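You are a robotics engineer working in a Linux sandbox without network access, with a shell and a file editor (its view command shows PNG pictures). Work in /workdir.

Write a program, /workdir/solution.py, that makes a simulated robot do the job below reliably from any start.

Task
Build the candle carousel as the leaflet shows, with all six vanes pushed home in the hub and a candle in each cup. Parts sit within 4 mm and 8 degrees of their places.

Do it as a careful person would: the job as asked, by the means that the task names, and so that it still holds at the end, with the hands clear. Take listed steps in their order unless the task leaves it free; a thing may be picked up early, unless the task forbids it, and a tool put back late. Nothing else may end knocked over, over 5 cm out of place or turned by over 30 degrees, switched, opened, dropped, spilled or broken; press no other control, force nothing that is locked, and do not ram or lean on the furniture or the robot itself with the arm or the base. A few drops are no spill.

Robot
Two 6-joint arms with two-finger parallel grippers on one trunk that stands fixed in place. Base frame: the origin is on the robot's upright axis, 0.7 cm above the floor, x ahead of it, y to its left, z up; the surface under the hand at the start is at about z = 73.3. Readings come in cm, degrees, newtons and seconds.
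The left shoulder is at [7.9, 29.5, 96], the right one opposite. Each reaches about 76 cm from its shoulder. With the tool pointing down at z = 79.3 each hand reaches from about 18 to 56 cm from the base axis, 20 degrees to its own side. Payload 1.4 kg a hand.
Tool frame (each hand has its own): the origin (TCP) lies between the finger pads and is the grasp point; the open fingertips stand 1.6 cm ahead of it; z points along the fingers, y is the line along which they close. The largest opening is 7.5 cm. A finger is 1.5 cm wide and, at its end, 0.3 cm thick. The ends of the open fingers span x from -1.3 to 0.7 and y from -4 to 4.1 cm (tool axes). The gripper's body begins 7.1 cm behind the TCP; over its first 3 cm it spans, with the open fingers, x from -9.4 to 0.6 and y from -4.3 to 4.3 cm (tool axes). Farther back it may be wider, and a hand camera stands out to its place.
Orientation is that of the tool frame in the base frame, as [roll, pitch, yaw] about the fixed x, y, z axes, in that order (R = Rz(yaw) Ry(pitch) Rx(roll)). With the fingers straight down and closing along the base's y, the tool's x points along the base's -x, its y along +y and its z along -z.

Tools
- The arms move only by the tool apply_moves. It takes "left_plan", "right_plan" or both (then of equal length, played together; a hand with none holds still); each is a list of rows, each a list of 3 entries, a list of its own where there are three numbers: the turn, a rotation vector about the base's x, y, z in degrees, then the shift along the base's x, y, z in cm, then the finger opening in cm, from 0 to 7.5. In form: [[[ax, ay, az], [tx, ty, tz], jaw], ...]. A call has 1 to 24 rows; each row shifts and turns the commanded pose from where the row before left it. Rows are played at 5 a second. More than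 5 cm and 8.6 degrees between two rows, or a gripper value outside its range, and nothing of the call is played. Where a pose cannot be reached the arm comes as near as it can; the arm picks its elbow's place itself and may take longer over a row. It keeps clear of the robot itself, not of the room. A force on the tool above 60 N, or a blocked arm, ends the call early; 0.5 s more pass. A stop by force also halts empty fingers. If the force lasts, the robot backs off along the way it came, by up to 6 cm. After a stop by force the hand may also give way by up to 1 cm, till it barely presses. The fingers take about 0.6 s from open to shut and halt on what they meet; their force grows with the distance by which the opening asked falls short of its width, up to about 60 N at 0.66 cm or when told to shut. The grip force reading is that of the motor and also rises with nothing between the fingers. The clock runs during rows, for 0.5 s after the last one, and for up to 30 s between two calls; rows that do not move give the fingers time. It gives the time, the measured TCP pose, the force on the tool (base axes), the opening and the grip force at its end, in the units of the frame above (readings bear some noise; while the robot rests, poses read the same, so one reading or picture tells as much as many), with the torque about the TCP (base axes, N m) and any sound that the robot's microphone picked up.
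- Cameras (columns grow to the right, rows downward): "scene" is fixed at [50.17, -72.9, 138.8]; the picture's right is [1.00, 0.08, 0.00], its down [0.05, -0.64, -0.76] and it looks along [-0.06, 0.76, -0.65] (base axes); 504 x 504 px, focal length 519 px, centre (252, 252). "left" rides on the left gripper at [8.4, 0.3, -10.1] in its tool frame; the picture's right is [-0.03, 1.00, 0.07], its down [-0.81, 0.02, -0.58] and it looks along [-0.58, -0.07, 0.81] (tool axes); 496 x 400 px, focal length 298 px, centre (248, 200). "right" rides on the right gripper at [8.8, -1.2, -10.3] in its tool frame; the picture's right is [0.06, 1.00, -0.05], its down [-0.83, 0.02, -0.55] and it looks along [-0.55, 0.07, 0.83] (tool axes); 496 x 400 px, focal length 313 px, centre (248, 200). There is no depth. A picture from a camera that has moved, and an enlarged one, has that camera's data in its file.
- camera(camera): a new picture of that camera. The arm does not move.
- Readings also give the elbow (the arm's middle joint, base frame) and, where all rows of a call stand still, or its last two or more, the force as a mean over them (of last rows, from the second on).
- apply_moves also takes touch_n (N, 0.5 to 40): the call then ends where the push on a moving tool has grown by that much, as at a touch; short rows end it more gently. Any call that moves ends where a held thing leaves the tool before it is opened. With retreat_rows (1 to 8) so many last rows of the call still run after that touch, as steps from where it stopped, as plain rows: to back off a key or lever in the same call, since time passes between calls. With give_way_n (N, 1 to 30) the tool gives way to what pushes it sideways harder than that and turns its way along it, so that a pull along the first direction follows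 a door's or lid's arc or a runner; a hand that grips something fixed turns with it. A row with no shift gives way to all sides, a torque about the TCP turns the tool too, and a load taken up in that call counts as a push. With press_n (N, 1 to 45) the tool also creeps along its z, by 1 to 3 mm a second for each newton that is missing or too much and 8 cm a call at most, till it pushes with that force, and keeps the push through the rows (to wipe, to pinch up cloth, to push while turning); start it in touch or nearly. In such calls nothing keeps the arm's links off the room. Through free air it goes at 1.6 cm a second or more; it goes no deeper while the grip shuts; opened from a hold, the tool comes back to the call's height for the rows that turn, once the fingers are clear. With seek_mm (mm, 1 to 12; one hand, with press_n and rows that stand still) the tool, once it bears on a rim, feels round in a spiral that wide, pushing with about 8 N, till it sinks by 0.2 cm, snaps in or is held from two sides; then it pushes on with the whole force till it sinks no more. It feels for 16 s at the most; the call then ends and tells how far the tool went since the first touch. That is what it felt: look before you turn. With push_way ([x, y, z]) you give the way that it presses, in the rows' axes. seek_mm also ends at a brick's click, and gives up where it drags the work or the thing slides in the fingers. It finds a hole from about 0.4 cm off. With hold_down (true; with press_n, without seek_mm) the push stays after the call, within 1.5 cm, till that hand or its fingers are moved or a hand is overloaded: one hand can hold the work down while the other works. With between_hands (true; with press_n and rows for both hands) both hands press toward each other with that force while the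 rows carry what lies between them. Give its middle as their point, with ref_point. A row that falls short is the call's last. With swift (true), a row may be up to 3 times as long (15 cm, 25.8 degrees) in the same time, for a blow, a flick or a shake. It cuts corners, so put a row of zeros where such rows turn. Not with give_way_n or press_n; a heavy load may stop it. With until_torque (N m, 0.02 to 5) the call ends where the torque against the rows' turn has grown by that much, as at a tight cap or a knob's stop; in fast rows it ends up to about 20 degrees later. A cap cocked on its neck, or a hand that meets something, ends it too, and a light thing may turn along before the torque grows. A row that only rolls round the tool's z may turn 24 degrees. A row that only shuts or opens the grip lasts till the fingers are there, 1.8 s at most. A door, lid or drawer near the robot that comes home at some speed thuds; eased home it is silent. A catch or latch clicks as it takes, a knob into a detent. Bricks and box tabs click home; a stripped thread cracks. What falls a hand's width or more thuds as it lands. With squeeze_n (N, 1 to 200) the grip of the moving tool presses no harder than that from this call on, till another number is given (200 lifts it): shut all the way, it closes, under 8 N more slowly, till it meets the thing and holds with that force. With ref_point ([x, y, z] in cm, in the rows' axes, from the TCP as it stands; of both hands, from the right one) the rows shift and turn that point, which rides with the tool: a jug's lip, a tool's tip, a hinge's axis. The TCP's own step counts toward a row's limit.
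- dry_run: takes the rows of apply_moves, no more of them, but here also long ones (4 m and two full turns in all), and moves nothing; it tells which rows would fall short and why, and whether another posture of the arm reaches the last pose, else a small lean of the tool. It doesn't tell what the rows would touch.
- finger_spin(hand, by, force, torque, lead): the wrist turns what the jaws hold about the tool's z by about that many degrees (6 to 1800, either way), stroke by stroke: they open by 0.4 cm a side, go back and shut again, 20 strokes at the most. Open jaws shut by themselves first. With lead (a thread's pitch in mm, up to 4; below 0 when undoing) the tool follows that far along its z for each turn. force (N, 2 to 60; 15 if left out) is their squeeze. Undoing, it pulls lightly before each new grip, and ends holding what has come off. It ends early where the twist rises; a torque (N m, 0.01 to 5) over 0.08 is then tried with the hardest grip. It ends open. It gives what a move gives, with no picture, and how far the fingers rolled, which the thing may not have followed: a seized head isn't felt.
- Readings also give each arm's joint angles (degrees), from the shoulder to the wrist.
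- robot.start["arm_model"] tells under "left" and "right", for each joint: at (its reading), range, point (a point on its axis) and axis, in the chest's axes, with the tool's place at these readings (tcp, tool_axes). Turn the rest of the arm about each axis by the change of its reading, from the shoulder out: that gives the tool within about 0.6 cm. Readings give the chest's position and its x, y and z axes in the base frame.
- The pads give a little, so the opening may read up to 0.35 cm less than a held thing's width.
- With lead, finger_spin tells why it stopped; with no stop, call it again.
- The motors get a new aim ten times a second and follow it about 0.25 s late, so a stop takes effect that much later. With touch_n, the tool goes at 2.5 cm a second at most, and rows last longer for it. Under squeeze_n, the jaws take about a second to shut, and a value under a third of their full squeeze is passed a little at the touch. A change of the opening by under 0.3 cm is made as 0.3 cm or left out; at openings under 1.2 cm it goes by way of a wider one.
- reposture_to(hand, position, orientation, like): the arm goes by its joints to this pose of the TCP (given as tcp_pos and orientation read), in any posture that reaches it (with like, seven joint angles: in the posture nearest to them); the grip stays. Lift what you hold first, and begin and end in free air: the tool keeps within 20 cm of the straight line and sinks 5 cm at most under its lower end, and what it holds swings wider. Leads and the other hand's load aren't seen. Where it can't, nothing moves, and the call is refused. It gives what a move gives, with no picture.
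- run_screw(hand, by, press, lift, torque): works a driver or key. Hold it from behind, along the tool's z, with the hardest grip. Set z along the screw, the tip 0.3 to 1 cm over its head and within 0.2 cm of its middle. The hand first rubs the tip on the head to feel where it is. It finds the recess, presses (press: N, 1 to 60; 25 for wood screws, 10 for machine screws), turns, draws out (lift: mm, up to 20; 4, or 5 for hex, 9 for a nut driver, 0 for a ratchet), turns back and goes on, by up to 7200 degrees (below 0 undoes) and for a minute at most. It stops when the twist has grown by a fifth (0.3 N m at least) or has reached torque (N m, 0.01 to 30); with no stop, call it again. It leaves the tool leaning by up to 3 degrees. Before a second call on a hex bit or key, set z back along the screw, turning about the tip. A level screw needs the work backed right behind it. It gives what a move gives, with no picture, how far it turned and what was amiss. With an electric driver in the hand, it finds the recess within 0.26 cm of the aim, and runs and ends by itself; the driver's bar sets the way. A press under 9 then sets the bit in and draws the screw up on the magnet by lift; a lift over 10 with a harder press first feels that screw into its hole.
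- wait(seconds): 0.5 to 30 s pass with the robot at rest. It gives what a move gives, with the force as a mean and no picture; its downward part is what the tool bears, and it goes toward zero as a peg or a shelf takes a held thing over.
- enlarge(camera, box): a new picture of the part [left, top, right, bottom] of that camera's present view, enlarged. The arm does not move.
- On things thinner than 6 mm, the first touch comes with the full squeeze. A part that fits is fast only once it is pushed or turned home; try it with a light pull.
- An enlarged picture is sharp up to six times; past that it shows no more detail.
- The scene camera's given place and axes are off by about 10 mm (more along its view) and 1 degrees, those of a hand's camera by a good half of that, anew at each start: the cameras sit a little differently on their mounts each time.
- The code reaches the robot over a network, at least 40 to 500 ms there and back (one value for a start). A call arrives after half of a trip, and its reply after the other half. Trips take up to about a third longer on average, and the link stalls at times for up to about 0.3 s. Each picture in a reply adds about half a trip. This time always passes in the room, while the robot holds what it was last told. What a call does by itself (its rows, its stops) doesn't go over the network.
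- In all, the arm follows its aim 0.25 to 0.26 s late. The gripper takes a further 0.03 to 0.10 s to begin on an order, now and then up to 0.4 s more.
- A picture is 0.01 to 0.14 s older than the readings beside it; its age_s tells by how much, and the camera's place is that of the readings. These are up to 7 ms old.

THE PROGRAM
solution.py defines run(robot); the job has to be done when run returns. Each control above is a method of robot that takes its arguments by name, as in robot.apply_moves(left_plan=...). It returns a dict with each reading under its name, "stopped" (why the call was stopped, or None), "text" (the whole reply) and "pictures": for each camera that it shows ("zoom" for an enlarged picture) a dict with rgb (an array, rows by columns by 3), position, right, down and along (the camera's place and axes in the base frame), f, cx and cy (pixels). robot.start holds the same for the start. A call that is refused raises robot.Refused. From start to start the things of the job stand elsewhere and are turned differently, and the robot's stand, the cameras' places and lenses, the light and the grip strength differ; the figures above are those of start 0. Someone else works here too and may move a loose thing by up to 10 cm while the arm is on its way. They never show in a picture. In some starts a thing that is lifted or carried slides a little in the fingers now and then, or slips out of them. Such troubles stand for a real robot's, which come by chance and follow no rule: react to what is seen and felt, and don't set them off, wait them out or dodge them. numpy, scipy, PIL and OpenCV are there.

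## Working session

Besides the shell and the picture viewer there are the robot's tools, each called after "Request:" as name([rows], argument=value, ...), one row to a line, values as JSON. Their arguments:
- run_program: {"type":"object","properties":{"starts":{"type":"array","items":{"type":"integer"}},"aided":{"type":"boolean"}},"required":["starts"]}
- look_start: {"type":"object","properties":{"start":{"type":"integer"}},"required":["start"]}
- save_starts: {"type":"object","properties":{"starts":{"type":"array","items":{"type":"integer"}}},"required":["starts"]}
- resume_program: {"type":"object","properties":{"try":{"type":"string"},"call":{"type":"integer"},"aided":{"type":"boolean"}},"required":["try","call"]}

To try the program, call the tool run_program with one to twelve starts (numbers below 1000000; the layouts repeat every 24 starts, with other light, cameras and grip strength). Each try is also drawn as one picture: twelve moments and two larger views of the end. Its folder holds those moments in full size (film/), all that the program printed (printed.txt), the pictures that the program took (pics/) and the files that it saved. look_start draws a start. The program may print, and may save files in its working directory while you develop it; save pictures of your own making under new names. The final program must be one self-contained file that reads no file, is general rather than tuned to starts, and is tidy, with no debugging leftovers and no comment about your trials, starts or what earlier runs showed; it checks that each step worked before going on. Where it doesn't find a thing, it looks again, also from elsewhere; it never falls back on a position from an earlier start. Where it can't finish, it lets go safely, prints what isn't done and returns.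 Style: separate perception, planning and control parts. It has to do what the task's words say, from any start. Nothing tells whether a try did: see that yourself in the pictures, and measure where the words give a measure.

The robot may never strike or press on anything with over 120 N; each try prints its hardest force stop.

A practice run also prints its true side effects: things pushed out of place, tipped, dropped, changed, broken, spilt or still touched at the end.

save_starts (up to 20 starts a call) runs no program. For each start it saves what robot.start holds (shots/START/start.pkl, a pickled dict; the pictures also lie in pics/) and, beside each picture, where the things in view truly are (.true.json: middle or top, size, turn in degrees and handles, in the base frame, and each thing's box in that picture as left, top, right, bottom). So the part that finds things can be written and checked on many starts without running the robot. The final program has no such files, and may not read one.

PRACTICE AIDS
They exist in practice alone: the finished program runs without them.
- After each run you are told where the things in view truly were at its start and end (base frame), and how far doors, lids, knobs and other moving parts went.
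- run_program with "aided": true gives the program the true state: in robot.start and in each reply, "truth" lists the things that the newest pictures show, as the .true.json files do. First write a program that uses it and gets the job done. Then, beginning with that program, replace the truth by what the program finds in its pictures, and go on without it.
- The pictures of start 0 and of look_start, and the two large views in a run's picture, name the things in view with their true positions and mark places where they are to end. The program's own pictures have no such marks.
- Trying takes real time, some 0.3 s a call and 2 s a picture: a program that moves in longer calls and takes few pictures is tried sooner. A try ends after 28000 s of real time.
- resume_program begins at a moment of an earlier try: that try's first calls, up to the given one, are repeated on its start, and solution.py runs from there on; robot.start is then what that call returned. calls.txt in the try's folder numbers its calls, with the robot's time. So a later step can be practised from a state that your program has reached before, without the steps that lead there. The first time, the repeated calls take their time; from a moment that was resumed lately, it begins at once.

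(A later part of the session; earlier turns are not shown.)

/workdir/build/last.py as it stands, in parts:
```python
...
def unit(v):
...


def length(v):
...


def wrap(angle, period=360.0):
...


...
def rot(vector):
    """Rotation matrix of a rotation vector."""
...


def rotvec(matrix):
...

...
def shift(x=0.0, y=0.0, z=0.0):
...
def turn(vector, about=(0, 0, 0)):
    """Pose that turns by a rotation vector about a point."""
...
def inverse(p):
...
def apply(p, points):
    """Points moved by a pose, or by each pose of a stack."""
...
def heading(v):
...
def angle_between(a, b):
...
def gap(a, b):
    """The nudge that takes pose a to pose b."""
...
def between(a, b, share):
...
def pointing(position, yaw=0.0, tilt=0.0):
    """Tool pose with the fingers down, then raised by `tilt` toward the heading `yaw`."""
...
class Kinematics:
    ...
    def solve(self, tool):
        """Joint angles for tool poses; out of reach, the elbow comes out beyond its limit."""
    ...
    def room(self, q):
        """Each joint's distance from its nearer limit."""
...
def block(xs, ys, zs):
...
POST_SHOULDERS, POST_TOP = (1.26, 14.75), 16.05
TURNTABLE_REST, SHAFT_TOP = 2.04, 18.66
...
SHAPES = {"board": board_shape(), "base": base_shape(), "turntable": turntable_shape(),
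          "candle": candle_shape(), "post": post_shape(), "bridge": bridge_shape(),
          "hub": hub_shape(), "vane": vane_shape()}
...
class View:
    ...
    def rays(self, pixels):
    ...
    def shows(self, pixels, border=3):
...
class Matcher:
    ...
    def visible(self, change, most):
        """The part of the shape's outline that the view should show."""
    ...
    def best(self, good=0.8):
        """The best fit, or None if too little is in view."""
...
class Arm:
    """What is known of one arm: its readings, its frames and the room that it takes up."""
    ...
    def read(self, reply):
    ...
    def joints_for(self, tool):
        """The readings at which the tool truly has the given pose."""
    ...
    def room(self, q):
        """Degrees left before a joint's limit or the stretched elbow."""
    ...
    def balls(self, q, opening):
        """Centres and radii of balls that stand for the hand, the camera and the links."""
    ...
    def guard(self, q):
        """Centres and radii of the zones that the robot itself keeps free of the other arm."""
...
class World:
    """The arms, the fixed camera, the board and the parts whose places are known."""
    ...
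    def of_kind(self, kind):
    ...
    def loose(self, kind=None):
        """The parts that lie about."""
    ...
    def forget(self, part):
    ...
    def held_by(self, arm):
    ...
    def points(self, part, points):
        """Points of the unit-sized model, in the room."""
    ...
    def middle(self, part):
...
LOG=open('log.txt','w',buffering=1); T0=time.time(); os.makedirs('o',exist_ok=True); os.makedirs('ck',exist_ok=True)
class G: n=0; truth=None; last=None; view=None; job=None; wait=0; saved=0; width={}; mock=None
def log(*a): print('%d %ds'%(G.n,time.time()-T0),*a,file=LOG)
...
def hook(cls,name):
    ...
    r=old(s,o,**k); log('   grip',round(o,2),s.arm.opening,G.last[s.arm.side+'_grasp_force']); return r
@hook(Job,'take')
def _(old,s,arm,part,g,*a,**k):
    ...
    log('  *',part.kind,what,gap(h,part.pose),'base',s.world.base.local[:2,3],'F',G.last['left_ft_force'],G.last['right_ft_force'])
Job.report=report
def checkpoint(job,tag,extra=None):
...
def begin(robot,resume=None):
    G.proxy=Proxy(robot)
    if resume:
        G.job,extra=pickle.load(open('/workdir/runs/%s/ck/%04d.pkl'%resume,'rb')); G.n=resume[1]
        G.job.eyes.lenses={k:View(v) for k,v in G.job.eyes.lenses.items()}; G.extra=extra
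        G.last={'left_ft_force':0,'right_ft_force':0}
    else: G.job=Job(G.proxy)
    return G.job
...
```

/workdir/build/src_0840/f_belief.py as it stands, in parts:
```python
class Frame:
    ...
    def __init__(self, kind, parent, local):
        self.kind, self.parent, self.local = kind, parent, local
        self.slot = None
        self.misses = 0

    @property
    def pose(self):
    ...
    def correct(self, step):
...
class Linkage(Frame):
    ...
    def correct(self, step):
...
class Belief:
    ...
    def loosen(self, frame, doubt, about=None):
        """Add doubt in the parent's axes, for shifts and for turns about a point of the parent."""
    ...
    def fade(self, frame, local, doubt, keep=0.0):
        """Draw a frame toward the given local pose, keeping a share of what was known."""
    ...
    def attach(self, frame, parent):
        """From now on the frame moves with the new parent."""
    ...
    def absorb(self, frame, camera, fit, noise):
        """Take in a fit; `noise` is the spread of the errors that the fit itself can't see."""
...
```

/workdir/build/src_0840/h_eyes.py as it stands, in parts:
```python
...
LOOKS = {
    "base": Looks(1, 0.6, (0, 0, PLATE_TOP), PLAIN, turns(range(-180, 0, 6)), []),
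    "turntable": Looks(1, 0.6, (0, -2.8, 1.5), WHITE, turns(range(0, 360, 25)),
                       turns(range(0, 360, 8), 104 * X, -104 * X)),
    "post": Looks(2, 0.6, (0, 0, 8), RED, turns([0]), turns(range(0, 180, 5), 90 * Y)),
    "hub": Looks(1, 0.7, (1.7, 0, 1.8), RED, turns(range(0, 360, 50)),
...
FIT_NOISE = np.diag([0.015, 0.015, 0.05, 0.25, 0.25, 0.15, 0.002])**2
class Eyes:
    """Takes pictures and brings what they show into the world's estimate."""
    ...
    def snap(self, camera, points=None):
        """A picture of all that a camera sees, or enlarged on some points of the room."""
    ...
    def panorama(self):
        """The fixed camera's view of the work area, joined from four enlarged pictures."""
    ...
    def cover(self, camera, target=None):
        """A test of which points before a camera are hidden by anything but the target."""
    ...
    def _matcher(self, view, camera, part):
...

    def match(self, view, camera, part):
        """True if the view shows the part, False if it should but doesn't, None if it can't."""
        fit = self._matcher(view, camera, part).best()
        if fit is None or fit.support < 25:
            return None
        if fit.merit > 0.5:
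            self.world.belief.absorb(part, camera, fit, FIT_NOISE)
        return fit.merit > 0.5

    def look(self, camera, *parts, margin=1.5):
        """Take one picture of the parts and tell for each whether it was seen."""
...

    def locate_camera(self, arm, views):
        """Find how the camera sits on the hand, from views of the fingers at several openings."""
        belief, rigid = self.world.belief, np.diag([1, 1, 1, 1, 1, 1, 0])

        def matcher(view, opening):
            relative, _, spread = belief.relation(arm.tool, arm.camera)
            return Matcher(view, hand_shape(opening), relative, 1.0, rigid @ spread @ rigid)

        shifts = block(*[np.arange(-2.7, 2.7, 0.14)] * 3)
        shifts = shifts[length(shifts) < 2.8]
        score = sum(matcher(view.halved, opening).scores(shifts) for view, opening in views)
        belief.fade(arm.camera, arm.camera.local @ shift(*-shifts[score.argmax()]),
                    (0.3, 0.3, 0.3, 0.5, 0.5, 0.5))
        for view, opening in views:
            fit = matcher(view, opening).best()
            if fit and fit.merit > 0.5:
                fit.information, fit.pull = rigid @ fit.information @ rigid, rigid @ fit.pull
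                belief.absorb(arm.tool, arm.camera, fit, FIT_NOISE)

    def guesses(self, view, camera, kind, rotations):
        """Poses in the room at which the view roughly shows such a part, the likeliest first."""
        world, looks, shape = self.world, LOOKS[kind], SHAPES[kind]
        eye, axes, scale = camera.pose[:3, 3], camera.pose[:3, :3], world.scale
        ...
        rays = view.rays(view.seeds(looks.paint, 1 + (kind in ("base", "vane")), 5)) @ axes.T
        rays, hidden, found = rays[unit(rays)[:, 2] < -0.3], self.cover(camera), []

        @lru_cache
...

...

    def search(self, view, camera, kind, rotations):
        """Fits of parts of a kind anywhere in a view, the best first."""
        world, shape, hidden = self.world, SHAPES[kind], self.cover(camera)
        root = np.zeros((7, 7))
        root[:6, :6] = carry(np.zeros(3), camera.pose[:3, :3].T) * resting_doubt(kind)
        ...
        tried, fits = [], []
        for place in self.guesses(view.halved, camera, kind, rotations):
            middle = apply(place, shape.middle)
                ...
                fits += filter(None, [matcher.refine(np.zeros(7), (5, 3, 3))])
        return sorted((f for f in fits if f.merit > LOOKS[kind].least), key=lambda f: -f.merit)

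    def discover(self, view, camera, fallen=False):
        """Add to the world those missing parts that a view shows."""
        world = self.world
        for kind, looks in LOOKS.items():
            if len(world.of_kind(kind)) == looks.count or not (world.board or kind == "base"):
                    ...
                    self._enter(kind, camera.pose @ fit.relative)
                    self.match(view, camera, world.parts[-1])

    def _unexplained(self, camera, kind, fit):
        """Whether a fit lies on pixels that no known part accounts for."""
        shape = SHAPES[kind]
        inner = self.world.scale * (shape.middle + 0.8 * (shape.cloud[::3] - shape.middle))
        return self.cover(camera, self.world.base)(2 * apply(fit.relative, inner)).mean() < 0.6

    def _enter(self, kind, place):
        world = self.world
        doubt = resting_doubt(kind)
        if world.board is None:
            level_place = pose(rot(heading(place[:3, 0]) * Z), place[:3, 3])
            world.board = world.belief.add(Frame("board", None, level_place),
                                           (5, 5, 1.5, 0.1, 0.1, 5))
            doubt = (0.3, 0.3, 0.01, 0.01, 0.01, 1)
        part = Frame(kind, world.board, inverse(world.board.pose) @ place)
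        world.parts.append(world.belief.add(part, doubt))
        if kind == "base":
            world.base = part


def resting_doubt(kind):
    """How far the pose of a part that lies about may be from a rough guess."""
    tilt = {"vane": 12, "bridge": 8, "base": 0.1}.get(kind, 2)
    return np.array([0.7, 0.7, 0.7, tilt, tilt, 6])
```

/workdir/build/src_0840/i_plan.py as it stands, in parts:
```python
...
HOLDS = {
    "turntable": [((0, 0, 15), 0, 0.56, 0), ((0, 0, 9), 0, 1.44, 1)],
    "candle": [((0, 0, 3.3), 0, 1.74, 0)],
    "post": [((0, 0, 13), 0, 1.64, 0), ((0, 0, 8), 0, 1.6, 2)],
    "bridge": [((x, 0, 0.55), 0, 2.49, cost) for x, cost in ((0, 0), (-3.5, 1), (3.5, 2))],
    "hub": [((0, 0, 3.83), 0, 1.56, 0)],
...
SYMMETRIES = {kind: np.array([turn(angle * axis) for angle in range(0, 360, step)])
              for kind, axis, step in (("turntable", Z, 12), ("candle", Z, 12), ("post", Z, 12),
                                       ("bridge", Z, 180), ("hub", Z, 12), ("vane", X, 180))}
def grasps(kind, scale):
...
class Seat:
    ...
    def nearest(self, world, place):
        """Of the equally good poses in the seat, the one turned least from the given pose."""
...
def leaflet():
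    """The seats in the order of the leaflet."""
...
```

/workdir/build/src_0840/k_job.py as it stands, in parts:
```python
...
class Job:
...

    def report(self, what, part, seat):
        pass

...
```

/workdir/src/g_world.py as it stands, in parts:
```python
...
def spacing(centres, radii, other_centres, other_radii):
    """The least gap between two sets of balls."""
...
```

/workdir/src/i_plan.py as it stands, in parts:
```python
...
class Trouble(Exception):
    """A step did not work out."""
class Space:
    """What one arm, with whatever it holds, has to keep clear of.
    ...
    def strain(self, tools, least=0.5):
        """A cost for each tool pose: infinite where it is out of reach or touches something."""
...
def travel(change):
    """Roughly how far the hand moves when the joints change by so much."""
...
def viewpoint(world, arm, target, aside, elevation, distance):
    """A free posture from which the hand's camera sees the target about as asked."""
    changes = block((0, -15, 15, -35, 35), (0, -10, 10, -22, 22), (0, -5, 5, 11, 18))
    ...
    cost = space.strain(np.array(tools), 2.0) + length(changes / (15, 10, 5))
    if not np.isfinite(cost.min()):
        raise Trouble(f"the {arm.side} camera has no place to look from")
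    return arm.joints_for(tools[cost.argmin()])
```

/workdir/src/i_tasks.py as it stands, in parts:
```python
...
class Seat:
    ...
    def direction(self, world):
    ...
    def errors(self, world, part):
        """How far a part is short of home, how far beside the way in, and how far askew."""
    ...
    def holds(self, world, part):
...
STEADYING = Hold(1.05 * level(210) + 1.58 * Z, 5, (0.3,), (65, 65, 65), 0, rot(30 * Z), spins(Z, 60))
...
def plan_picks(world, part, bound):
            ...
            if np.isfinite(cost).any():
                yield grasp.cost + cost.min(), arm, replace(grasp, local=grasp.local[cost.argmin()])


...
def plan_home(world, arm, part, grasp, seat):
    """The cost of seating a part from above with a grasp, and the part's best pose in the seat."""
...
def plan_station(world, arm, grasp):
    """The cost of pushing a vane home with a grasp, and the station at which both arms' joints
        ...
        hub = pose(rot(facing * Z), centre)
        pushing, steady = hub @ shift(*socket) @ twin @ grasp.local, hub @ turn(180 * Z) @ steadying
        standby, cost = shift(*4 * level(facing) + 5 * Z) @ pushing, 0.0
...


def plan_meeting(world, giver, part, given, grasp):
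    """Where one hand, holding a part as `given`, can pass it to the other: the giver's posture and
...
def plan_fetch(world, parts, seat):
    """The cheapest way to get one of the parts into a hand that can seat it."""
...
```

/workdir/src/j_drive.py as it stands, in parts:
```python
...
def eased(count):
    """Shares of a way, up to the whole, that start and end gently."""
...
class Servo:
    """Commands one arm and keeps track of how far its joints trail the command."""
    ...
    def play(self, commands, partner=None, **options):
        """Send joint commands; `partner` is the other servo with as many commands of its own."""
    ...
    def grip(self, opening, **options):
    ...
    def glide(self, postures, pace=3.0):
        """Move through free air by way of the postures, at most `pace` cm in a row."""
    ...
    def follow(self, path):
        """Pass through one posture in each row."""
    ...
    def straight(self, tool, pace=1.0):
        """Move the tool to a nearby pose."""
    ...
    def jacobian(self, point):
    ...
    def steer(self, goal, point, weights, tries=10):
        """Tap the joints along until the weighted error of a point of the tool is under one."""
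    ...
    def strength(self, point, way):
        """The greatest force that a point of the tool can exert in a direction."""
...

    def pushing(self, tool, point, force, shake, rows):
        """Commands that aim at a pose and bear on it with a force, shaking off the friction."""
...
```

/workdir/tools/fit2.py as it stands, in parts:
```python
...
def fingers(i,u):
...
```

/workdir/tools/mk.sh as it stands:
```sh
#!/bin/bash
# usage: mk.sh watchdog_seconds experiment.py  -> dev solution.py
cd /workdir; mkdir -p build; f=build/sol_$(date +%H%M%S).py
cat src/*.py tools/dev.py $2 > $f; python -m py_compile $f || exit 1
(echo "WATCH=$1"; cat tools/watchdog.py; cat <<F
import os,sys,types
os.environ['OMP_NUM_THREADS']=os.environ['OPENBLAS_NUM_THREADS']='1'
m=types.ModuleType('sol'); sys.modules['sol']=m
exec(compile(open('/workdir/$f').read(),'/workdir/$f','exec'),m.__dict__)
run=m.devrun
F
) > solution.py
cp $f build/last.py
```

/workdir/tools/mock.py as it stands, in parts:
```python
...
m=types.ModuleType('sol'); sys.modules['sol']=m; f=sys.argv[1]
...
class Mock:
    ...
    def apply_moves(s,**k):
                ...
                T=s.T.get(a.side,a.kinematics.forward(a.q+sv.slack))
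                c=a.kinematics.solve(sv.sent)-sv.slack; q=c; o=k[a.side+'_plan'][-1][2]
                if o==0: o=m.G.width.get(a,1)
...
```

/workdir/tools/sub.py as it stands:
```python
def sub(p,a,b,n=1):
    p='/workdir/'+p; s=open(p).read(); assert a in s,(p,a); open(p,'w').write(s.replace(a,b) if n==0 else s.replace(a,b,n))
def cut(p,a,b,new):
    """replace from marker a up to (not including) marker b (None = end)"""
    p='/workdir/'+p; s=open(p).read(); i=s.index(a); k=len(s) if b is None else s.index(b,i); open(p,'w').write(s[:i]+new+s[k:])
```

```bash
cd /workdir; cat > /tmp/ed.py <<'E'
exec(open('/workdir/tools/sub.py').read())
sub('src/i_tasks.py','hub @ turn(180 * Z) @ steadying','hub @ steadying')
sub('src/f_belief.py','''        self.misses = 0
''','''        self.misses, self.failed = 0, []
''')
sub('src/i_tasks.py','''                yield grasp.cost + cost.min(), arm, replace(grasp, local=grasp.local[cost.argmin()])
''','''                yield (grasp.cost + cost.min() + part.failed.count((arm, grasp.hold)), arm,
                       replace(grasp, local=grasp.local[cost.argmin()]))
''')
sub('src/i_tasks.py','''def plan_meeting(''','''def plan_stroke(world, holder, station, seats):
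    """The grasp on the hub and the turn toward the station that bring one of the seats round to
    it, or else nearer; and that seat, if any."""
    hub, grasp = world.of_kind("hub")[0], next(STEADYING.grasps("hub", world.scale))
    strokes = []
    for local in grasp.local:
        angle = wrap(heading(station.steady[:3, 1]) - heading((hub.pose @ local)[:3, 1]))
        if -14 < -holder.outward * angle < 76:
            come = [seat for seat in seats
                    if abs(wrap(heading(-seat.direction(world)) + angle - station.facing)) < 20]
            strokes.append((replace(grasp, local=local), angle, next(iter(come), None)))
    return min(strokes, key=lambda stroke: abs(stroke[1]) if stroke[2] else 360 - abs(stroke[1]))


def plan_meeting(''')
open('/workdir/src/i_tasks.py','a').write('''def plan_rest(world, arm, part):
    """A tool pose that lays a held part on a free place of the board."""
    tools, costs = [], []
    for yaw, lean in block(range(0, 360, 30), (0, -25, -45, 90)):
        rotation = rot(yaw * Z) @ rot((lean + 90 * (part.kind == "post")) * Y)
        height = 0.1 - world.scale * (SHAPES[part.kind].corners @ rotation[2]).min()
        for twin, spot in itertools.product(SYMMETRIES[part.kind][::len(SYMMETRIES[part.kind]) // 8 + 1],
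                                            block((-32, -24, -16, 16, 24, 32), (-12, -4), (height,))):
            tools.append(world.board.pose @ pose(rotation, spot) @ twin @ inverse(part.local))
            costs.append(abs(lean) / 5)
    costs += Space(world, arm, arm.opening + 1.5, None).strain(np.array(tools), 0.3)
    if not np.isfinite(costs.min()):
        raise Trouble(f"there is no place to put the {part.kind} down")
    return tools[costs.argmin()]


''')
sub('src/i_plan.py','''    if not np.isfinite(cost.min()):
        raise Trouble(f"the {arm.side} camera has no place to look from")
    return arm.joints_for(tools[cost.argmin()])
''','''    return arm.joints_for(tools[cost.argmin()]) if np.isfinite(cost.min()) else None


def parked(arm):
    return arm.kinematics.solve(pointing((26, 55 * arm.outward, 106), 50 * arm.outward, 25))


def crowded(world, arm, q):
    """Whether the other arm stands in the way of any of some postures."""
    other = world.other(arm)
    return (np.any(spacing(*arm.guard(q), *other.guard(other.q)) < 4)
            or np.any(spacing(*arm.balls(q, 7.5), *other.balls(other.q, other.opening)) < 3))
''')
sub('src/i_plan.py','sees the target about as asked."""','sees the target about as asked, or None."""')
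# eyes
cut('src/h_eyes.py','    def match(self','    def locate_camera','''    def _fit(self, view, camera, part):
        fit = self._matcher(view, camera, part).best()
        return fit if fit and fit.support >= 25 else None

    def match(self, view, camera, part, strays=False):
        """True if the view shows the part, False if it should but doesn't, None if it can't."""
        fit = self._fit(view, camera, part)
        if fit is None:
            return None
        if strays and (fit.merit < 0.7 or fit.surprise > 22) and self.regain(
                view, camera, part, [part.pose], max(fit.merit + 0.08, 0.62)):
            return True
        if fit.merit > 0.5:
            self.world.belief.absorb(part, camera, fit, FIT_NOISE)
        return fit.merit > 0.5

    def regain(self, view, camera, part, places, least=0.62):
        """Seek a part about other poses in the room, and keep the best one if it is convincing."""
        belief = self.world.belief
        known = part.local, belief.spread

        def attempt(place):
            part.local, belief.spread = inverse(part.parent.pose) @ place, known[1].copy()
            belief.loosen(part, (0.7, 0.7, 0.7, 8, 8, 8) if part.parent.kind == "tool"
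                          else resting_doubt(part.kind), apply(part.local, SHAPES[part.kind].middle))
            return self._fit(view, camera, part), part.local, belief.spread

        fit, part.local, belief.spread = max(map(attempt, places),
                                             key=lambda found: found[0].merit if found[0] else 0)
        if fit and fit.merit > least:
            belief.absorb(part, camera, fit, FIT_NOISE)
            return True
        part.local, belief.spread = known
        return False

    def look(self, camera, *parts, margin=1.5):
        """Take one picture of the parts and tell for each whether it was seen."""
        shown = [self.world.points(part, self._matcher(self.lenses[camera.kind], camera, part)
                                   .visible(np.zeros(7), 100)[0]) for part in parts]
        if max(map(len, shown)) < 25:
            return [None] * len(parts)
        view = self.snap(camera, np.vstack([points + margin * way for points in shown
                                            for way in (X, -X, Y, -Y, Z, -Z)]))
        return [self.match(view, camera, part, part.parent not in self.world.parts) for part in parts]

''')
sub('src/h_eyes.py','''        """Add to the world those missing parts that a view shows."""
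        world = self.world
''','''        """Add to the world those missing parts that a view shows, and return them."""
        world, known = self.world, len(self.world.parts)
''')
sub('src/h_eyes.py','''                    self.match(view, camera, world.parts[-1])
''','''                    self.match(view, camera, world.parts[-1])
        return world.parts[known:]

    def missing(self):
        return [kind for kind, looks in LOOKS.items() if len(self.world.of_kind(kind)) < looks.count]

    def review(self, camera, seek=True):
        """Check the loose parts against all that a camera sees, and seek the missing ones there."""
        world = self.world
        view = self.panorama() if camera is world.overview else self.snap(camera)
        for part in [world.base] * bool(world.base) + world.loose():
            if self.match(view, camera, part) is False and part is not world.base:
                self.vet(camera, part)
        for part in self.discover(view, camera, fallen=True) if seek else ():
            self.vet(camera, part)

    def vet(self, camera, part):
        """Forget a loose part unless an enlarged picture bears it out."""
        if self.look(camera, part)[0] is False:
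            self.world.forget(part)

    def find_base(self, camera):
        """Whether a camera sees the base, be it in another place."""
        world = self.world
        seen = self.look(camera, world.base)[0]
        if seen is False:
            view = self.snap(camera, world.points(world.base, block((-23, 23), (-23, 23), (0,))))
            places = [camera.pose @ fit.relative
                      for fit in self.search(view, camera, "base", LOOKS["base"].usual, False)[:3]]
            return bool(places) and self.regain(view, camera, world.base, places)
        return seen
''')
sub('src/h_eyes.py','''        return fit.merit > 0.5

    def regain''','''        return bool(fit.merit > 0.5)

    def regain''')
sub('src/h_eyes.py','def guesses(self, view, camera, kind, rotations):','def guesses(self, view, camera, kind, rotations, hidden):')
sub('src/h_eyes.py','rays, hidden, found = rays[unit(rays)[:, 2] < -0.3], self.cover(camera), []','rays, found = rays[unit(rays)[:, 2] < -0.3], []')
sub('src/h_eyes.py','def search(self, view, camera, kind, rotations):','def search(self, view, camera, kind, rotations, strict=True):')
sub('src/h_eyes.py','''        world, shape, hidden = self.world, SHAPES[kind], self.cover(camera)
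''','''        world, shape = self.world, SHAPES[kind]
        hidden = self.cover(camera, world.base)
''')
sub('src/h_eyes.py','self.guesses(view.halved, camera, kind, rotations)','self.guesses(view.halved, camera, kind, rotations, hidden)')
sub('src/h_eyes.py','''        return sorted((f for f in fits if f.merit > LOOKS[kind].least), key=lambda f: -f.merit)''','''        return sorted((fit for fit in fits if fit.merit > strict * LOOKS[kind].least),
                      key=lambda fit: -fit.merit)''')
open('/workdir/src/k_job.py','w').write('''PINCH = np.array([-0.2, 0, 0.9])  # about where the fingers bear on what they hold


class Hands:
    """The moves of the two hands, each checked by the cameras."""

    def __init__(self, robot):
        self.world = World(robot.start)
        self.belief = self.world.belief
        self.eyes = Eyes(robot, self.world)
        self.servos = {arm: Servo(robot, self.world, arm) for arm in self.world.arms}

    def go(self, arm, q, opening=None, alone=True):
        """Take a free way to a posture; if the arm works alone, the other one makes way."""
        other, servo = self.world.other(arm), self.servos[arm]

        def route():
            return Space(self.world, arm, max(opening or 0, arm.opening), other.q).route(q)

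        if alone:
            self.make_way(arm, q)
        try:
            postures = route()
        except Trouble:
            if not alone:
                raise
            self.park(other)
            postures = route()
        servo.jaw = opening or servo.jaw
        servo.glide(postures)

    def park(self, arm):
        if travel(parked(arm) - arm.q) > 3:
            self.go(arm, parked(arm), alone=False)

    def make_way(self, arm, q):
        if crowded(self.world, arm, q):
            self.park(self.world.other(arm))

    def aim_camera(self, arm, target, aside, elevation, distance):
        """Bring a hand's camera to a viewpoint, if there is one."""
        q = viewpoint(self.world, arm, target, aside, elevation, distance)
        if q is not None and travel(q - arm.q) > 4:
            self.go(arm, q, None if self.world.held_by(arm) else 7.5, alone=False)
        return q is not None

    def observe(self, arm, part, guides):
        """See with both hands' cameras how a part stands to those that it is to meet."""
        seen = np.array([self.eyes.look(camera, *guides, part, margin=0.7)
                         for camera in (arm.camera, self.world.other(arm).camera)], bool)
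        if not (seen[:, -1].any() and seen[:, :-1].any()):
            raise Trouble(f"the {part.kind} or its seat is out of sight")

    def jostled(self, part, amount=1.0):
        """Allow for a held part having slid in the fingers."""
        self.belief.loosen(part, amount * np.array((0.2, 0.03, 0.2, 1, 2, 1)), PINCH)

    def nudged(self, amount=1.0):
        """Allow for the base having slid on the board."""
        self.belief.loosen(self.world.base, amount * np.array((0.2, 0.2, 0, 0, 0, 1)))

    def close_on(self, arm, part, grasp, away=None, alone=False):
        """Come at a part from the direction `away`, or else along the fingers, and grip it."""
        servo, planned = self.servos[arm], part.pose @ grasp.local
        away = -planned[:3, 2] if away is None else away

        def goal(back=0.0):
            return shift(*back * away) @ part.pose @ grasp.local

        def check():
            if not self.eyes.look(arm.camera, part)[0]:
                part.misses += 1
                raise Trouble(f"the {part.kind} is not where it was")

        if alone:
            self.make_way(arm, arm.joints_for(planned))
        self.go(arm, arm.joints_for(goal(5)), grasp.opening, alone)
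        self.belief.loosen(part, (0.3, 0.3, 0.1, 1, 1, 3), apply(part.local, SHAPES[part.kind].middle))
        check()
        if alone and length(gap(planned, goal()) / (1, 1, 1, 12, 12, 12)) > 1.3:
            raise Trouble(f"the {part.kind} has moved")
        part.failed.append((arm, grasp.hold))
        servo.straight(goal(2.2 if part.parent.kind == "tool" else 1.5))
        check()
        servo.straight(goal())
        weights = np.diag([6, 6, 6, 0.3, 0.3, 0.3])
        servo.steer(goal(), grasp.pinch, weights)
        check()
        servo.steer(goal(), grasp.pinch, weights)
        self.report("grasping", arm.tool, goal())
        if length(gap(arm.tool.pose, goal())[:3]) > 0.7:
            raise Trouble(f"the fingers do not get to the {part.kind}")
        servo.grip(0, squeeze_n=40 if alone else 200)
        arm.grasp = grasp
        if not self.grips(arm):
            raise Trouble(f"the fingers did not close on the {part.kind}")
        self.belief.attach(part, arm.tool)
        self.belief.loosen(part, (0.1, 0.2, 0.1, 3, 2, 3), grasp.pinch)

    @staticmethod
    def grips(arm):
        return -0.5 < arm.opening - arm.grasp.width < 0.3

    def confirm_held(self, arm, part):
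        if not (self.grips(arm) and self.eyes.look(arm.camera, part)[0]):
            raise Trouble(f"the {part.kind} is not in the hand as it was")

    def back_off(self, arm):
        """Open the fingers a little and draw them back."""
        servo = self.servos[arm]
        if servo.jaw == 0:
            servo.grip(min(max(arm.opening, arm.grasp.width) + 1.6, 7.5))
        for distance in (5, 3, 1.5):
            if arm.room(arm.joints_for(arm.tool.pose @ shift(z=-distance))) > 0:
                servo.straight(arm.tool.pose @ shift(z=-distance), 1.5)
                break

    def let_go(self, arm, part, onto):
        self.belief.attach(part, onto)
        self.belief.loosen(part, (0.15, 0.15, 0.2, 1, 1, 2))
        self.back_off(arm)

    def pick_up(self, arm, part, grasp):
        self.close_on(arm, part, grasp, Z, alone=True)
        self.servos[arm].straight(shift(z=3.5) @ arm.tool.pose)
        self.confirm_held(arm, part)

    def put_down(self, arm, part):
        tool = plan_rest(self.world, arm, part)
        self.go(arm, arm.joints_for(shift(z=4) @ tool))
        self.servos[arm].straight(tool)
        self.let_go(arm, part, self.world.board)
        part.misses += 1

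    def hand_over(self, giver, part, grasps):
        """Pass a part to the other hand, which takes it with one of the given grasps."""
        taker = self.world.other(giver)
        meeting = plan_meeting(self.world, giver, part,
                               replace(giver.grasp, local=inverse(part.local)), grasps)
        if not meeting:
            raise Trouble(f"the hands find no place to pass the {part.kind}")
        self.go(giver, meeting[0])
        self.jostled(part, 2)
        self.confirm_held(giver, part)
        self.close_on(taker, part, meeting[1])
        self.back_off(giver)
        self.confirm_held(taker, part)

    def push(self, arm, tool, point, force, shake=1.5, anchor=None):
        """Bear on a pose with a force; the other hand, if at an `anchor`, bears against it."""
        other, partner = self.world.other(arm), None
        if anchor is not None:
            contact = apply(inverse(other.tool.pose) @ arm.tool.pose, point)
            most = min(self.servos[each].strength(at, unit(force + 1e-6))
                       for each, at in ((arm, point), (other, contact)))
            force = unit(force) * min(length(force), most)
            partner = self.servos[other], self.servos[other].pushing(anchor, contact, -force - 2 * Z,
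                                                                     shake / 2)
        self.servos[arm].play(self.servos[arm].pushing(tool, point, force, shake), partner)

    def enter(self, arm, part, mouth, way, guides, twist):
        """Bring the held part's origin to the pose `mouth()` and a little way through it."""
        servo = self.servos[arm]

        def goal(back):
            return shift(*-back * way) @ mouth() @ inverse(part.local)

        def short():
            return (mouth() - part.pose)[:3, 3] @ way

        turning = 0.2 * np.eye(3) + twist * np.outer(way, way)
        for _ in range(4):
            servo.straight(goal(0.8))
            servo.steer(goal(0.7), part.local[:3, 3], np.diag([3, 3, 3, 1, 1, 0.5]))
            for back in (0.25, -0.4):
                self.jostled(part, 0.2)
                self.observe(arm, part, guides)
                arcs = servo.jacobian(part.local[:3, 3])[:3].T
                joint = np.abs(unit(arcs[:3]) @ way).argmax()
                across = np.eye(3) - np.outer(arcs[joint], way) / (arcs[joint] @ way)
                servo.steer(goal(0), part.local[:3, 3], block_diag(18 * across, turning))
                step = max(short() - back, 0) / (arcs[joint] @ way)
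                servo.glide([arm.q + step * np.eye(6)[joint]], 0.4)
                self.report(f"at {back}", part, mouth())
            if short() > -0.25:
                self.push(arm, goal(-0.4), part.local[:3, 3], 1.5 * way)
                self.jostled(part)
                self.nudged()
                self.observe(arm, part, guides)
                self.report("shaken", part, mouth())
            aside = length(np.cross((mouth() - part.pose)[:3, 3], way))
            if short() < -0.25 or (short() < -0.1 and aside < 0.1):
                return
        raise Trouble(f"the {part.kind} does not go in")

    def start_in(self, arm, part, seat, home):
        """Carry a held part to its seat and start it there, turned about as in the pose `home`."""
        world, way = self.world, seat.direction(self.world)

        def place(back=0.0):
            return shift(*-back * way) @ seat.nearest(world, home)

        def on_shaft():
            return pose(place()[:3, :3], world.points(world.of_kind("turntable")[0], SHAFT_TOP * Z))

        def on_posts():
            a, b = (world.points(post, POST_TOP * Z) for post in world.of_kind("post"))
            askew = wrap(heading(b - a) - heading(place()[:3, 0]), 180)
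            return pose(rot(askew * Z) @ place()[:3, :3], (a + b) / 2)

        def approach():
            return shift(*-1.5 * way) @ mouths[0][0]() @ inverse(part.local)

        mouths = [(lambda: place(world.scale * seat.depth), world.of_kind(seat.host),
                   0.3 * (part.kind == "vane"))]
        if part.kind == "bridge":
            mouths = [(on_shaft, world.of_kind("turntable") + world.of_kind("post"), 0.5),
                      (on_posts, world.of_kind("post"), 2)]
        self.go(arm, arm.joints_for(approach()), alone=part.kind != "vane")
        if part.kind != "vane":
            other = world.other(arm)
            self.aim_camera(other, np.r_[world.base.pose[:2, 3], home[2, 3]], -35 * other.outward, 30, 42)
        self.jostled(part, 2)
        self.nudged(0.5)
        self.observe(arm, part, mouths[0][1])
        try:
            for mouth, guides, twist in mouths:
                self.enter(arm, part, mouth, way, guides, twist)
        except Trouble:
            self.servos[arm].straight(shift(*way * (way @ gap(arm.tool.pose, approach())[:3]))
                                      @ arm.tool.pose)
            raise
        seat.part = part

    def press_home(self, arm, seat, forces, anchor=None):
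        """Push a started part with one force after the other, and once more when it is home.
        Returns the greatest force that was too little."""
        world, part = self.world, seat.part
        too_little, arrived = 0, False
        for force in forces:
            self.push(arm, seat.nearest(world, part.pose) @ inverse(part.local), part.local[:3, 3],
                      force * seat.direction(world), anchor=anchor)
            self.jostled(part)
            self.nudged()
            self.belief.loosen(arm.tool, force / 40 * np.array([0.3, 0.3, 0.3, 1, 1, 1]))
            self.observe(arm, part, world.of_kind(seat.host))
            self.report(f"pushed {force} {seat.errors(world, part)}", part, seat.nearest(world, part.pose))
            short, aside, askew = seat.errors(world, part)
            if aside > 0.5 or askew > 12 or (arrived and short < 0.2):
                break
            arrived = short < 0.2
            too_little = too_little if arrived else force
        self.push(arm, arm.tool.pose, PINCH, np.zeros(3), 0, anchor and None)
        return too_little

    def turn_hub(self, holder, station, seats):
        """Take hold of the hub and turn it until one of the seats faces the station."""
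        hub = self.world.of_kind("hub")[0]
        for _ in range(7):
            grasp, angle, seat = plan_stroke(self.world, holder, station, seats)
            self.close_on(holder, hub, grasp)
            self.confirm_held(holder, hub)
            start = hub.pose
            angle += wrap(station.facing - heading(start[:3, 0]) - angle, 60)
            end = pose(rot((heading(start[:3, 0]) + angle) * Z), start[:3, 3])
            self.servos[holder].follow([holder.joints_for(between(start, end, share) @ inverse(hub.local))
                                        for share in eased(int(abs(angle) / 4) + 2)])
            self.report(f"swung {angle}", hub, end)
            if seat:
                return seat
            self.leave_hub(holder)
        raise Trouble("the hub does not turn round")

    def leave_hub(self, holder):
        """Let go of the hub; the base has gone along with it."""
        world = self.world
        hub, turntable = world.of_kind("hub")[0], world.of_kind("turntable")[0]
        moved = (hub.pose[:3, 3] - world.points(turntable, SHAFT_TOP * Z)) * (1, 1, 0)
        world.base.correct(np.r_[moved @ world.board.pose[:3, :3], 0, 0, 0])
        self.let_go(holder, hub, turntable)
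        self.nudged(1.5)

    def report(self, what, part, seat):
        pass


# ----------------------------------------------------------------------------------------
# The job.
# ----------------------------------------------------------------------------------------

class Job(Hands):
    """Builds the carousel seat by seat, and takes stock anew when a step goes wrong."""

    def __init__(self, robot):
        super().__init__(robot)
        self.seats = leaflet()
        self.vane_force = 8

    def wake(self):
        """Raise and park the arms, and find how the cameras sit on the hands."""
        for arm, servo in self.servos.items():
            raised, views = np.r_[arm.q[0], parked(arm)[1:]], []
            for q, opening in zip(np.linspace(raised, parked(arm), 3), (2, 4.5, 7.5)):
                servo.jaw = opening
                servo.glide([q])
                views.append((self.eyes.snap(arm.camera), arm.opening))
            self.eyes.locate_camera(arm, views)

    def survey(self):
        """Find all parts, and calibrate each arm by views of them from several sides."""
        world = self.world
        self.eyes.review(world.overview)
        if not world.base:
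            raise Trouble("the base is not to be seen")
        for arm in world.arms:
            for where in ((0, 50, 48), (30, 60, 38), (-30, 60, 38), (0, 65, 28)):
                if self.aim_camera(arm, world.middle(world.base), *where):
                    self.eyes.review(arm.camera, seek=False)
            self.aim_camera(arm, world.middle(world.base), -35 * arm.outward, 30, 42)
        self.search(world.middle(world.base))

    def search(self, near):
        """Look for missing parts, beginning at a point and going on all over the work area."""
        world = self.world
        spots = block((34, 56), (-42, -18, 6, 28, 48), (world.board.pose[2, 3],))
        for spot in (np.r_[near[:2], spots[0, 2]], *spots[np.argsort(length(spots - near))]):
            if not self.eyes.missing():
                return
            arm = world.arms[int(spot[1] < world.base.pose[1, 3])]
            self.park(world.other(arm))
            if self.aim_camera(arm, spot, 0, 60, 36):
                self.eyes.review(arm.camera)
        if self.eyes.missing():
            for arm in world.arms:
                self.park(arm)
            self.eyes.review(world.overview)

    def fetch(self, seat):
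        """Get a part for the seat into a hand that can seat it, and return that hand's arm."""
        world = self.world
        held = [part for part in map(world.held_by, world.arms) if part]
        try:
            plan = plan_fetch(world, [part for part in held if part.kind == seat.kind] if held
                              else [seat.part] if seat.part else world.loose(seat.kind), seat)
        except Trouble:
            self.empty_hands()
            raise
        if plan.part is seat.part:
            self.close_on(plan.arm, plan.part, plan.grasp, alone=True)
        elif not held:
            self.pick_up(plan.arm, plan.part, plan.grasp)
        if not plan.relay:
            return plan.arm
        self.hand_over(plan.arm, plan.part, plan.relay)
        return world.other(plan.arm)

    def fit_from_above(self, seat):
        world = self.world
        arm = self.fetch(seat)
        part = world.held_by(arm)
        if not seat.part:
            self.eyes.find_base(world.overview)
            cost, home = plan_home(world, arm, part, replace(arm.grasp, local=inverse(part.local)), seat)
            if not np.isfinite(cost):
                raise Trouble(f"the {part.kind} can't be seated as it is held")
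            if home[2, 2] < 0:
                home = self.turn_over(part, home)
            self.start_in(arm, part, seat, home)
        self.press_home(arm, seat, (2, 5, 9, 14, 20, 28))
        self.let_go(arm, part, world.of_kind(seat.host)[0])
        self.nudged(0.5)
        self.verify(arm, seat)

    def turn_over(self, bridge, home):
        """Call the bridge's other face its top; returns its pose in the seat, so renamed."""
        twin = SYMMETRIES["bridge"][1]
        self.belief.fade(bridge, bridge.local @ pose(twin[:3, :3], self.world.scale * twin[:3, 3]),
                         (0.2, 0.2, 0.2, 2, 2, 2))
        return self.seats[7].nearest(self.world, home @ twin)

    def fit_vane(self, seat):
        world = self.world
        if seat.part:
            arm, seats = world.arms[0], [seat]
            blade = next(HOLDS["vane"][0].grasps("vane", world.scale))
            grasp = replace(blade, local=blade.local[0])
        else:
            arm, seats = self.fetch(seat), [each for each in self.seats if not each.part]
            grasp = replace(arm.grasp, local=inverse(world.held_by(arm).local))
        holder = world.other(arm)
        self.eyes.find_base(world.overview)
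        station = plan_station(world, arm, grasp)[1]
        if not station:
            raise Trouble("the hands can't meet at the hub")
        self.go(arm, arm.joints_for(station.standby))
        seat = self.turn_hub(holder, station, seats)
        if seat.part:
            turned = length(rotvec(inverse(station.standby) @ seat.part.pose @ blade.local))
            self.close_on(arm, seat.part, replace(blade, local=blade.local[turned.argmin()]))
        else:
            self.start_in(arm, world.held_by(arm), seat, world.held_by(arm).pose)
        forces = range(max(self.vane_force - 6, 8), 51, 6)
        self.vane_force = self.press_home(arm, seat, forces, holder.tool.pose)
        self.let_go(arm, seat.part, world.of_kind("hub")[0])
        self.leave_hub(holder)
        self.verify(arm, seat)

    def verify(self, arm, seat):
        self.observe(arm, seat.part, self.world.of_kind(seat.host))
        self.report(f"released {seat.errors(self.world, seat.part)}", seat.part, seat.nearest(self.world, seat.part.pose))
        seat.done = seat.holds(self.world, seat.part)
        if not seat.done:
            raise Trouble(f"the {seat.kind} is not home")

    def empty_hands(self):
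        for arm in self.world.arms:
            if self.world.held_by(arm):
                self.put_down(arm, self.world.held_by(arm))

    def next_seat(self):
        """The first seat still to be done; of one kind, those with a started part come first."""
        waiting = [seat for seat in self.seats if not seat.done]
        return min(waiting, key=lambda seat: (seat.kind != waiting[0].kind, not seat.part), default=None)

    def fit(self, seat):
        (self.fit_vane if seat.kind == "vane" else self.fit_from_above)(seat)


''')
sub('src/j_drive.py','force, shake, rows):','force, shake, rows=8):')
sub('src/k_job.py','''        self.push(arm, arm.tool.pose, PINCH, np.zeros(3), 0, anchor and None)
''','''        drift = pose() if anchor is None else anchor @ inverse(world.other(arm).tool.pose)
        self.push(arm, drift @ arm.tool.pose, part.local[:3, 3], np.zeros(3), 0, anchor)
''')
# dev
cut('tools/dev.py',"@hook(Job,'take')","def report",'''@hook(Hands,'close_on')
def _(old,s,arm,part,g,*a,**k):
    G.width[arm]=g.width; T=part.pose@g.local; log(' TAKE',arm.side,part.kind,s.world.middle(part),'cost %.1f'%g.cost,'tilt %.0f'%angle_between(T[:3,2],-Z),'yaw %.0f'%(heading(T[:3,1])-90),np.array(g.hold.spot),g.pinch); return old(s,arm,part,g,*a,**k)
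@hook(globals(),'plan_fetch')
def _(old,*a):
    t=time.time(); r=old(*a); log(' PLAN %.1f'%r.cost,r.arm.side,'relay',r.relay and r.relay.hold.spot,'%.1fs'%(time.time()-t)); return r
@hook(Eyes,'regain')
def _(old,s,view,cam,part,*a,**k):
    f=G.fit; p=part.pose; r=old(s,view,cam,part,*a,**k); log('    regain',cam.kind,part.kind,r,'from %.2f'%f.merit if f else '',gap(p,part.pose) if r else ''); G.fit=G.fit if r else f; return r
@hook(World,'forget')
def _(old,s,part):
    log('  FORGET',part.kind,s.middle(part)); return old(s,part)
''')
sub('tools/dev.py','Job.report=report','Hands.report=report\nFrame.misses=0; Arm.flex=np.zeros(6); Arm.grasp=None; Job.vane_force=8')
sub('tools/dev.py',"        G.last={","""        for a in G.job.world.arms: a.outward=np.sign(a.kinematics.shoulder[1])
        for p in G.job.world.parts: p.__dict__.setdefault('failed',[])
        G.last={""")
sub('tools/dev.py',"class G: n=0;","class G: fit=None; n=0;")
E
python /tmp/ed.py
cat > /tmp/exp.py <<'E'
def experiment(robot):
    j=begin(robot,('019_start5',286)); w=j.world
    j.seats=leaflet()
    for s in j.seats[:9]: s.done=True; s.part=w.of_kind(s.kind)[0]
    for k in range(2):
        j.fit(j.next_seat()); checkpoint(j,'vane')
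E
tools/mk.sh 1500 /tmp/exp.py; time timeout 200 python tools/mock.py /workdir/build/last.py 2>&1 | tail -5; cut -c1-220 /tmp/mock/log.txt | grep -v steer | head -70
```

```text
  File "/workdir/build/last.py", line 2161, in verify
    raise Trouble(f"the {seat.kind} is not home")
sol.Trouble: the vane is not home

rows 469 pics 24
286 2s  PLAN 10.2 right relay (9.05, 0, 0) 2.2s
286 2s  TAKE right vane [ 52.37 -36.4   77.  ] cost 0.0 tilt 21 yaw 88 [2.75 0.   0.  ] [-0.22  0.    0.84]
287 2s    glide right 1 [ 52.45 -33.89  83.57] q [ -6.  46.  71.  61.  20. -94.] err [ 0. -0. -0.  0.  0.  0.]
288 2s    glide right 1 [ 52.51 -33.98  80.12] q [ -6.  49.  74.  55.  20. -94.] err [-0. -0.  0.  0.  0.  0.]
289 2s    glide right 1 [ 52.51 -33.99  78.62] q [ -6.  50.  75.  52.  20. -94.] err [-0.  0. -0.  0.  0.  0.]
289 2s   * tool grasping [ 0.05  0.12  0.08 -0.02 -0.12  0.15] base [-0.13 -0.09] F [0, 0, 0] [0, 0, 0]
290 2s    grip 0 1.2790703635695075 0
291 2s    glide right 1 [ 52.47 -33.98  82.04] q [ -6.  47.  72.  58.  20. -94.] err [-0. -0.  0.  0.  0. -0.]
293 2s    glide right 2 [ 36.   -23.94  88.39] q [-5. 34. 94. 70. 26. 29.] err [-0.  0. -0.  0.  0.  0.]
293 2s  TAKE left vane [ 33.92 -22.19  89.43] cost 0.0 tilt 49 yaw -152 [9.05 0.   0.  ] [-0.33  0.    0.56]
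295 2s    glide left 1 [ 29.61 -16.87  95.24] q [-68.  22. 103.   9.   6.  87.] err [-0. -0. -0.  0.  0. -0.]
296 2s    glide left 1 [ 30.75 -18.69  93.44] q [-68.  28.  99.   8.   6.  87.] err [-0.  0. -0.  0.  0.  0.]
297 2s    glide left 1 [ 31.58 -20.14  92.01] q [-67.  33.  95.   7.   6.  87.] err [-0.  0. -0.  0.  0. -0.]
297 2s   * tool grasping [-0.14 -0.07  0.06 -0.06 -0.02 -0.15] base [-0.13 -0.09] F [0, 0, 0] [0, 0, 0]
298 2s    grip 0 0.12279075490267272 0
299 2s    grip 2.88 2.8790703635695074 0
300 2s    glide right 1 [ 37.43 -26.34  92.52] q [-9. 35. 83. 82. 25. 25.] err [ 0.  0. -0.  0.  0.  0.]
303 3s    glide left 3 [ 44.2   16.12 100.82] q [  4.  22. 117. -11. -72. -81.] err [ 0.  0.  0. -0. -0. -0.]
303 3s  TAKE right hub [44.56 -0.32 96.87] cost 0.0 tilt 65 yaw 15 [-0.91 -0.53  1.58] [-0.01  0.    1.4 ]
305 3s    glide right 2 [38.02 -2.2  98.81] q [ 54.  -4. 126.  -5. -35.  20.] err [ 0. -0.  0.  0. -0.  0.]
306 3s    glide right 1 [40.9  -1.22 97.39] q [ 51.   3. 123. -10. -32.  18.] err [ 0. -0.  0.  0. -0.  0.]
307 3s    glide right 1 [42.2  -0.86 96.75] q [ 50.   6. 122. -12. -31.  17.] err [ 0. -0. -0.  0. -0.  0.]
307 3s   * tool grasping [-0.09  0.08  0.05  0.04 -0.04  0.15] base [-0.13 -0.09] F [0, 0, 0] [0, 0, 0]
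308 3s    grip 0 5.11628145427803 0
309 3s   * hub swung 44.7678728687668 [-0.07  0.1  -0.05 -0.03  0.05  0.15] base [-0.13 -0.09] F [0, 0, 0] [0, 0, 0]
310 3s    glide left 1 [44.13 13.73 95.79] q [  0.  30. 122. -30. -69. -88.] err [ 0.  0.  0. -0. -0. -0.]
311 3s    glide left 1 [44.13 13.03 95.79] q [ -1.  30. 122. -32. -68. -89.] err [ 0.  0.  0. -0. -0. -0.]
313 3s    glide left 1 [44.17 12.36 95.73] q [ -2.  30. 122. -32. -67. -91.] err [ 0.  0.  0. -0. -0. -0.]
313 3s   * vane at 0.25 [ 0.15  0.24 -0.02  0.1   1.08  0.35] base [-0.13 -0.09] F [0, 0, 0] [0, 0, 0]
314 3s    glide left 1 [43.88 11.73 95.73] q [ -3.  30. 122. -32. -67. -91.] err [ 0.  0.  0. -0. -0. -0.]
314 3s   * vane at -0.4 [-0.29 -0.4  -0.02  0.12  1.09 -0.56] base [-0.13 -0.09] F [0, 0, 0] [0, 0, 0]
315 3s   * vane pushed 8 [-3.97  0.52  9.3 ] [ 0.92 -3.9  -0.14 -3.14 -1.86 -8.55] base [-0.13 -0.09] F [0, 0, 0] [0, 0, 0]
317 3s    grip 1.72 1.7227907549026729 0
318 3s    glide left 1 [45.22 11.75 95.77] q [ -2.  37. 112. -30. -76. -88.] err [ 0.  0.  0. -0. -0. -0.]
319 3s    grip 6.72 6.716281454278031 0
320 3s    glide right 1 [40.32 -6.35 97.6 ] q [ 26.  -4. 128.  -5.  30. -16.] err [ 0. -0.  0.  0. -0. -0.]
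320 3s   * vane released [-3.51  2.16  9.62] [ 1.36 -3.46  1.78 -1.64 -5.08 -8.01] base [ 0.25 -0.92] F [0, 0, 0] [0, 0, 0]
320 3s Traceback (most recent call last):
  File "/workdir/build/last.py", line 2272, in devrun
    try: experiment(robot)
         ~~~~~~~~~~^^^^^^^
  File "/workdir/build/last.py", line 2280, in experiment
    j.fit(j.next_seat()); checkpoint(j,'vane')
    ~~~~~^^^^^^^^^^^^^^^
  File "/workdir/build/last.py", line 2174, in fit
    (self.fit_vane if seat.kind == "vane" else self.fit_from_above)(seat)
    ~~~~~~~~~~~~~~~~~~~~~~~~~~~~~~~~~~~~~~~~~~~~~~~~~~~~~~~~~~~~~~~^^^^^^
  File "/workdir/build/last.py", line 2154, in fit_vane
    self.verify(arm, seat)
    ~~~~~~~~~~~^^^^^^^^^^^
  File "/workdir/build/last.py", line 2161, in verify
    raise Trouble(f"the {seat.kind} is not home")
sol.Trouble: the vane is not home

320 3s END cpu 5 wait 0
real	0m4.586s
user	0m4.863s
sys	0m0.156s
```

```bash
cd /workdir; python - <<'E'
exec(open('/workdir/tools/sub.py').read())
sub('tools/mock.py','c=a.kinematics.solve(sv.sent)-sv.slack;','c=a.kinematics.solve(sv.sent)-sv.slack-a.flex/m.FLEX;')
sub('src/k_job.py','''            self.nudged()
            self.belief.loosen(arm.tool, force / 40 * np.array([0.3, 0.3, 0.3, 1, 1, 1]))
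''','''            if anchor is None:
                self.nudged()
            else:
                self.jostled(world.held_by(world.other(arm)), 0.5)
            self.belief.loosen(arm.tool, force / 40 * np.array([0.3, 0.3, 0.3, 1, 1, 1]))
''')
E
tools/mk.sh 1500 /tmp/exp.py; time timeout 200 python tools/mock.py /workdir/build/last.py 2>&1 | tail -5; cut -c1-220 /tmp/mock/log.txt | grep -v steer | grep -E "PLAN|TAKE|pushed|swung|released"
```

```text
  File "/workdir/build/last.py", line 1839, in close_on
    raise Trouble(f"the fingers do not get to the {part.kind}")
sol.Trouble: the fingers do not get to the vane

rows 606 pics 29
286 2s  PLAN 10.2 right relay (9.05, 0, 0) 2.1s
286 2s  TAKE right vane [ 52.37 -36.4   77.  ] cost 0.0 tilt 21 yaw 88 [2.75 0.   0.  ] [-0.22  0.    0.84]
293 2s  TAKE left vane [ 33.92 -22.19  89.43] cost 0.0 tilt 49 yaw -152 [9.05 0.   0.  ] [-0.33  0.    0.56]
303 3s  TAKE right hub [44.56 -0.32 96.87] cost 0.0 tilt 65 yaw 15 [-0.91 -0.53  1.58] [-0.01  0.    1.4 ]
309 3s   * hub swung 44.7678728687668 [-0.07  0.1  -0.05 -0.03  0.05  0.15] base [-0.13 -0.09] F [0, 0, 0] [0, 0, 0]
315 3s   * vane pushed 8 [0.1  0.12 0.19] [ 0.09  0.1   0.08 -0.01 -0.12  0.15] base [-0.13 -0.09] F [0, 0, 0] [0, 0, 0]
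316 3s   * vane pushed 14 [0.1  0.12 0.19] [ 0.09  0.1   0.08 -0.01 -0.12  0.15] base [-0.13 -0.09] F [0, 0, 0] [0, 0, 0]
321 3s   * vane released [0.1  0.12 0.19] [ 0.09  0.1   0.08 -0.01 -0.12  0.15] base [-0.14 -0.07] F [0, 0, 0] [0, 0, 0]
321 6s  PLAN 13.0 right relay (9.05, 0, 0) 2.5s
321 6s  TAKE right vane [ 29.56 -17.52  76.16] cost 2.8 tilt 3 yaw -265 [2.75 0.   0.  ] [0.03 0.   1.49]
    G.width[arm]=g.width; T=part.pose@g.local; log(' TAKE',arm.side,part.kind,s.world.middle(part),'cost %.1f'%g.cost,'tilt %.0f'%angle_between(T[:3,2],-Z),'yaw %.0f'%(heading(T[:3,1])-90),np.array(g.hold.spot),g.pinch);
real	0m7.050s
user	0m7.445s
sys	0m0.125s
```

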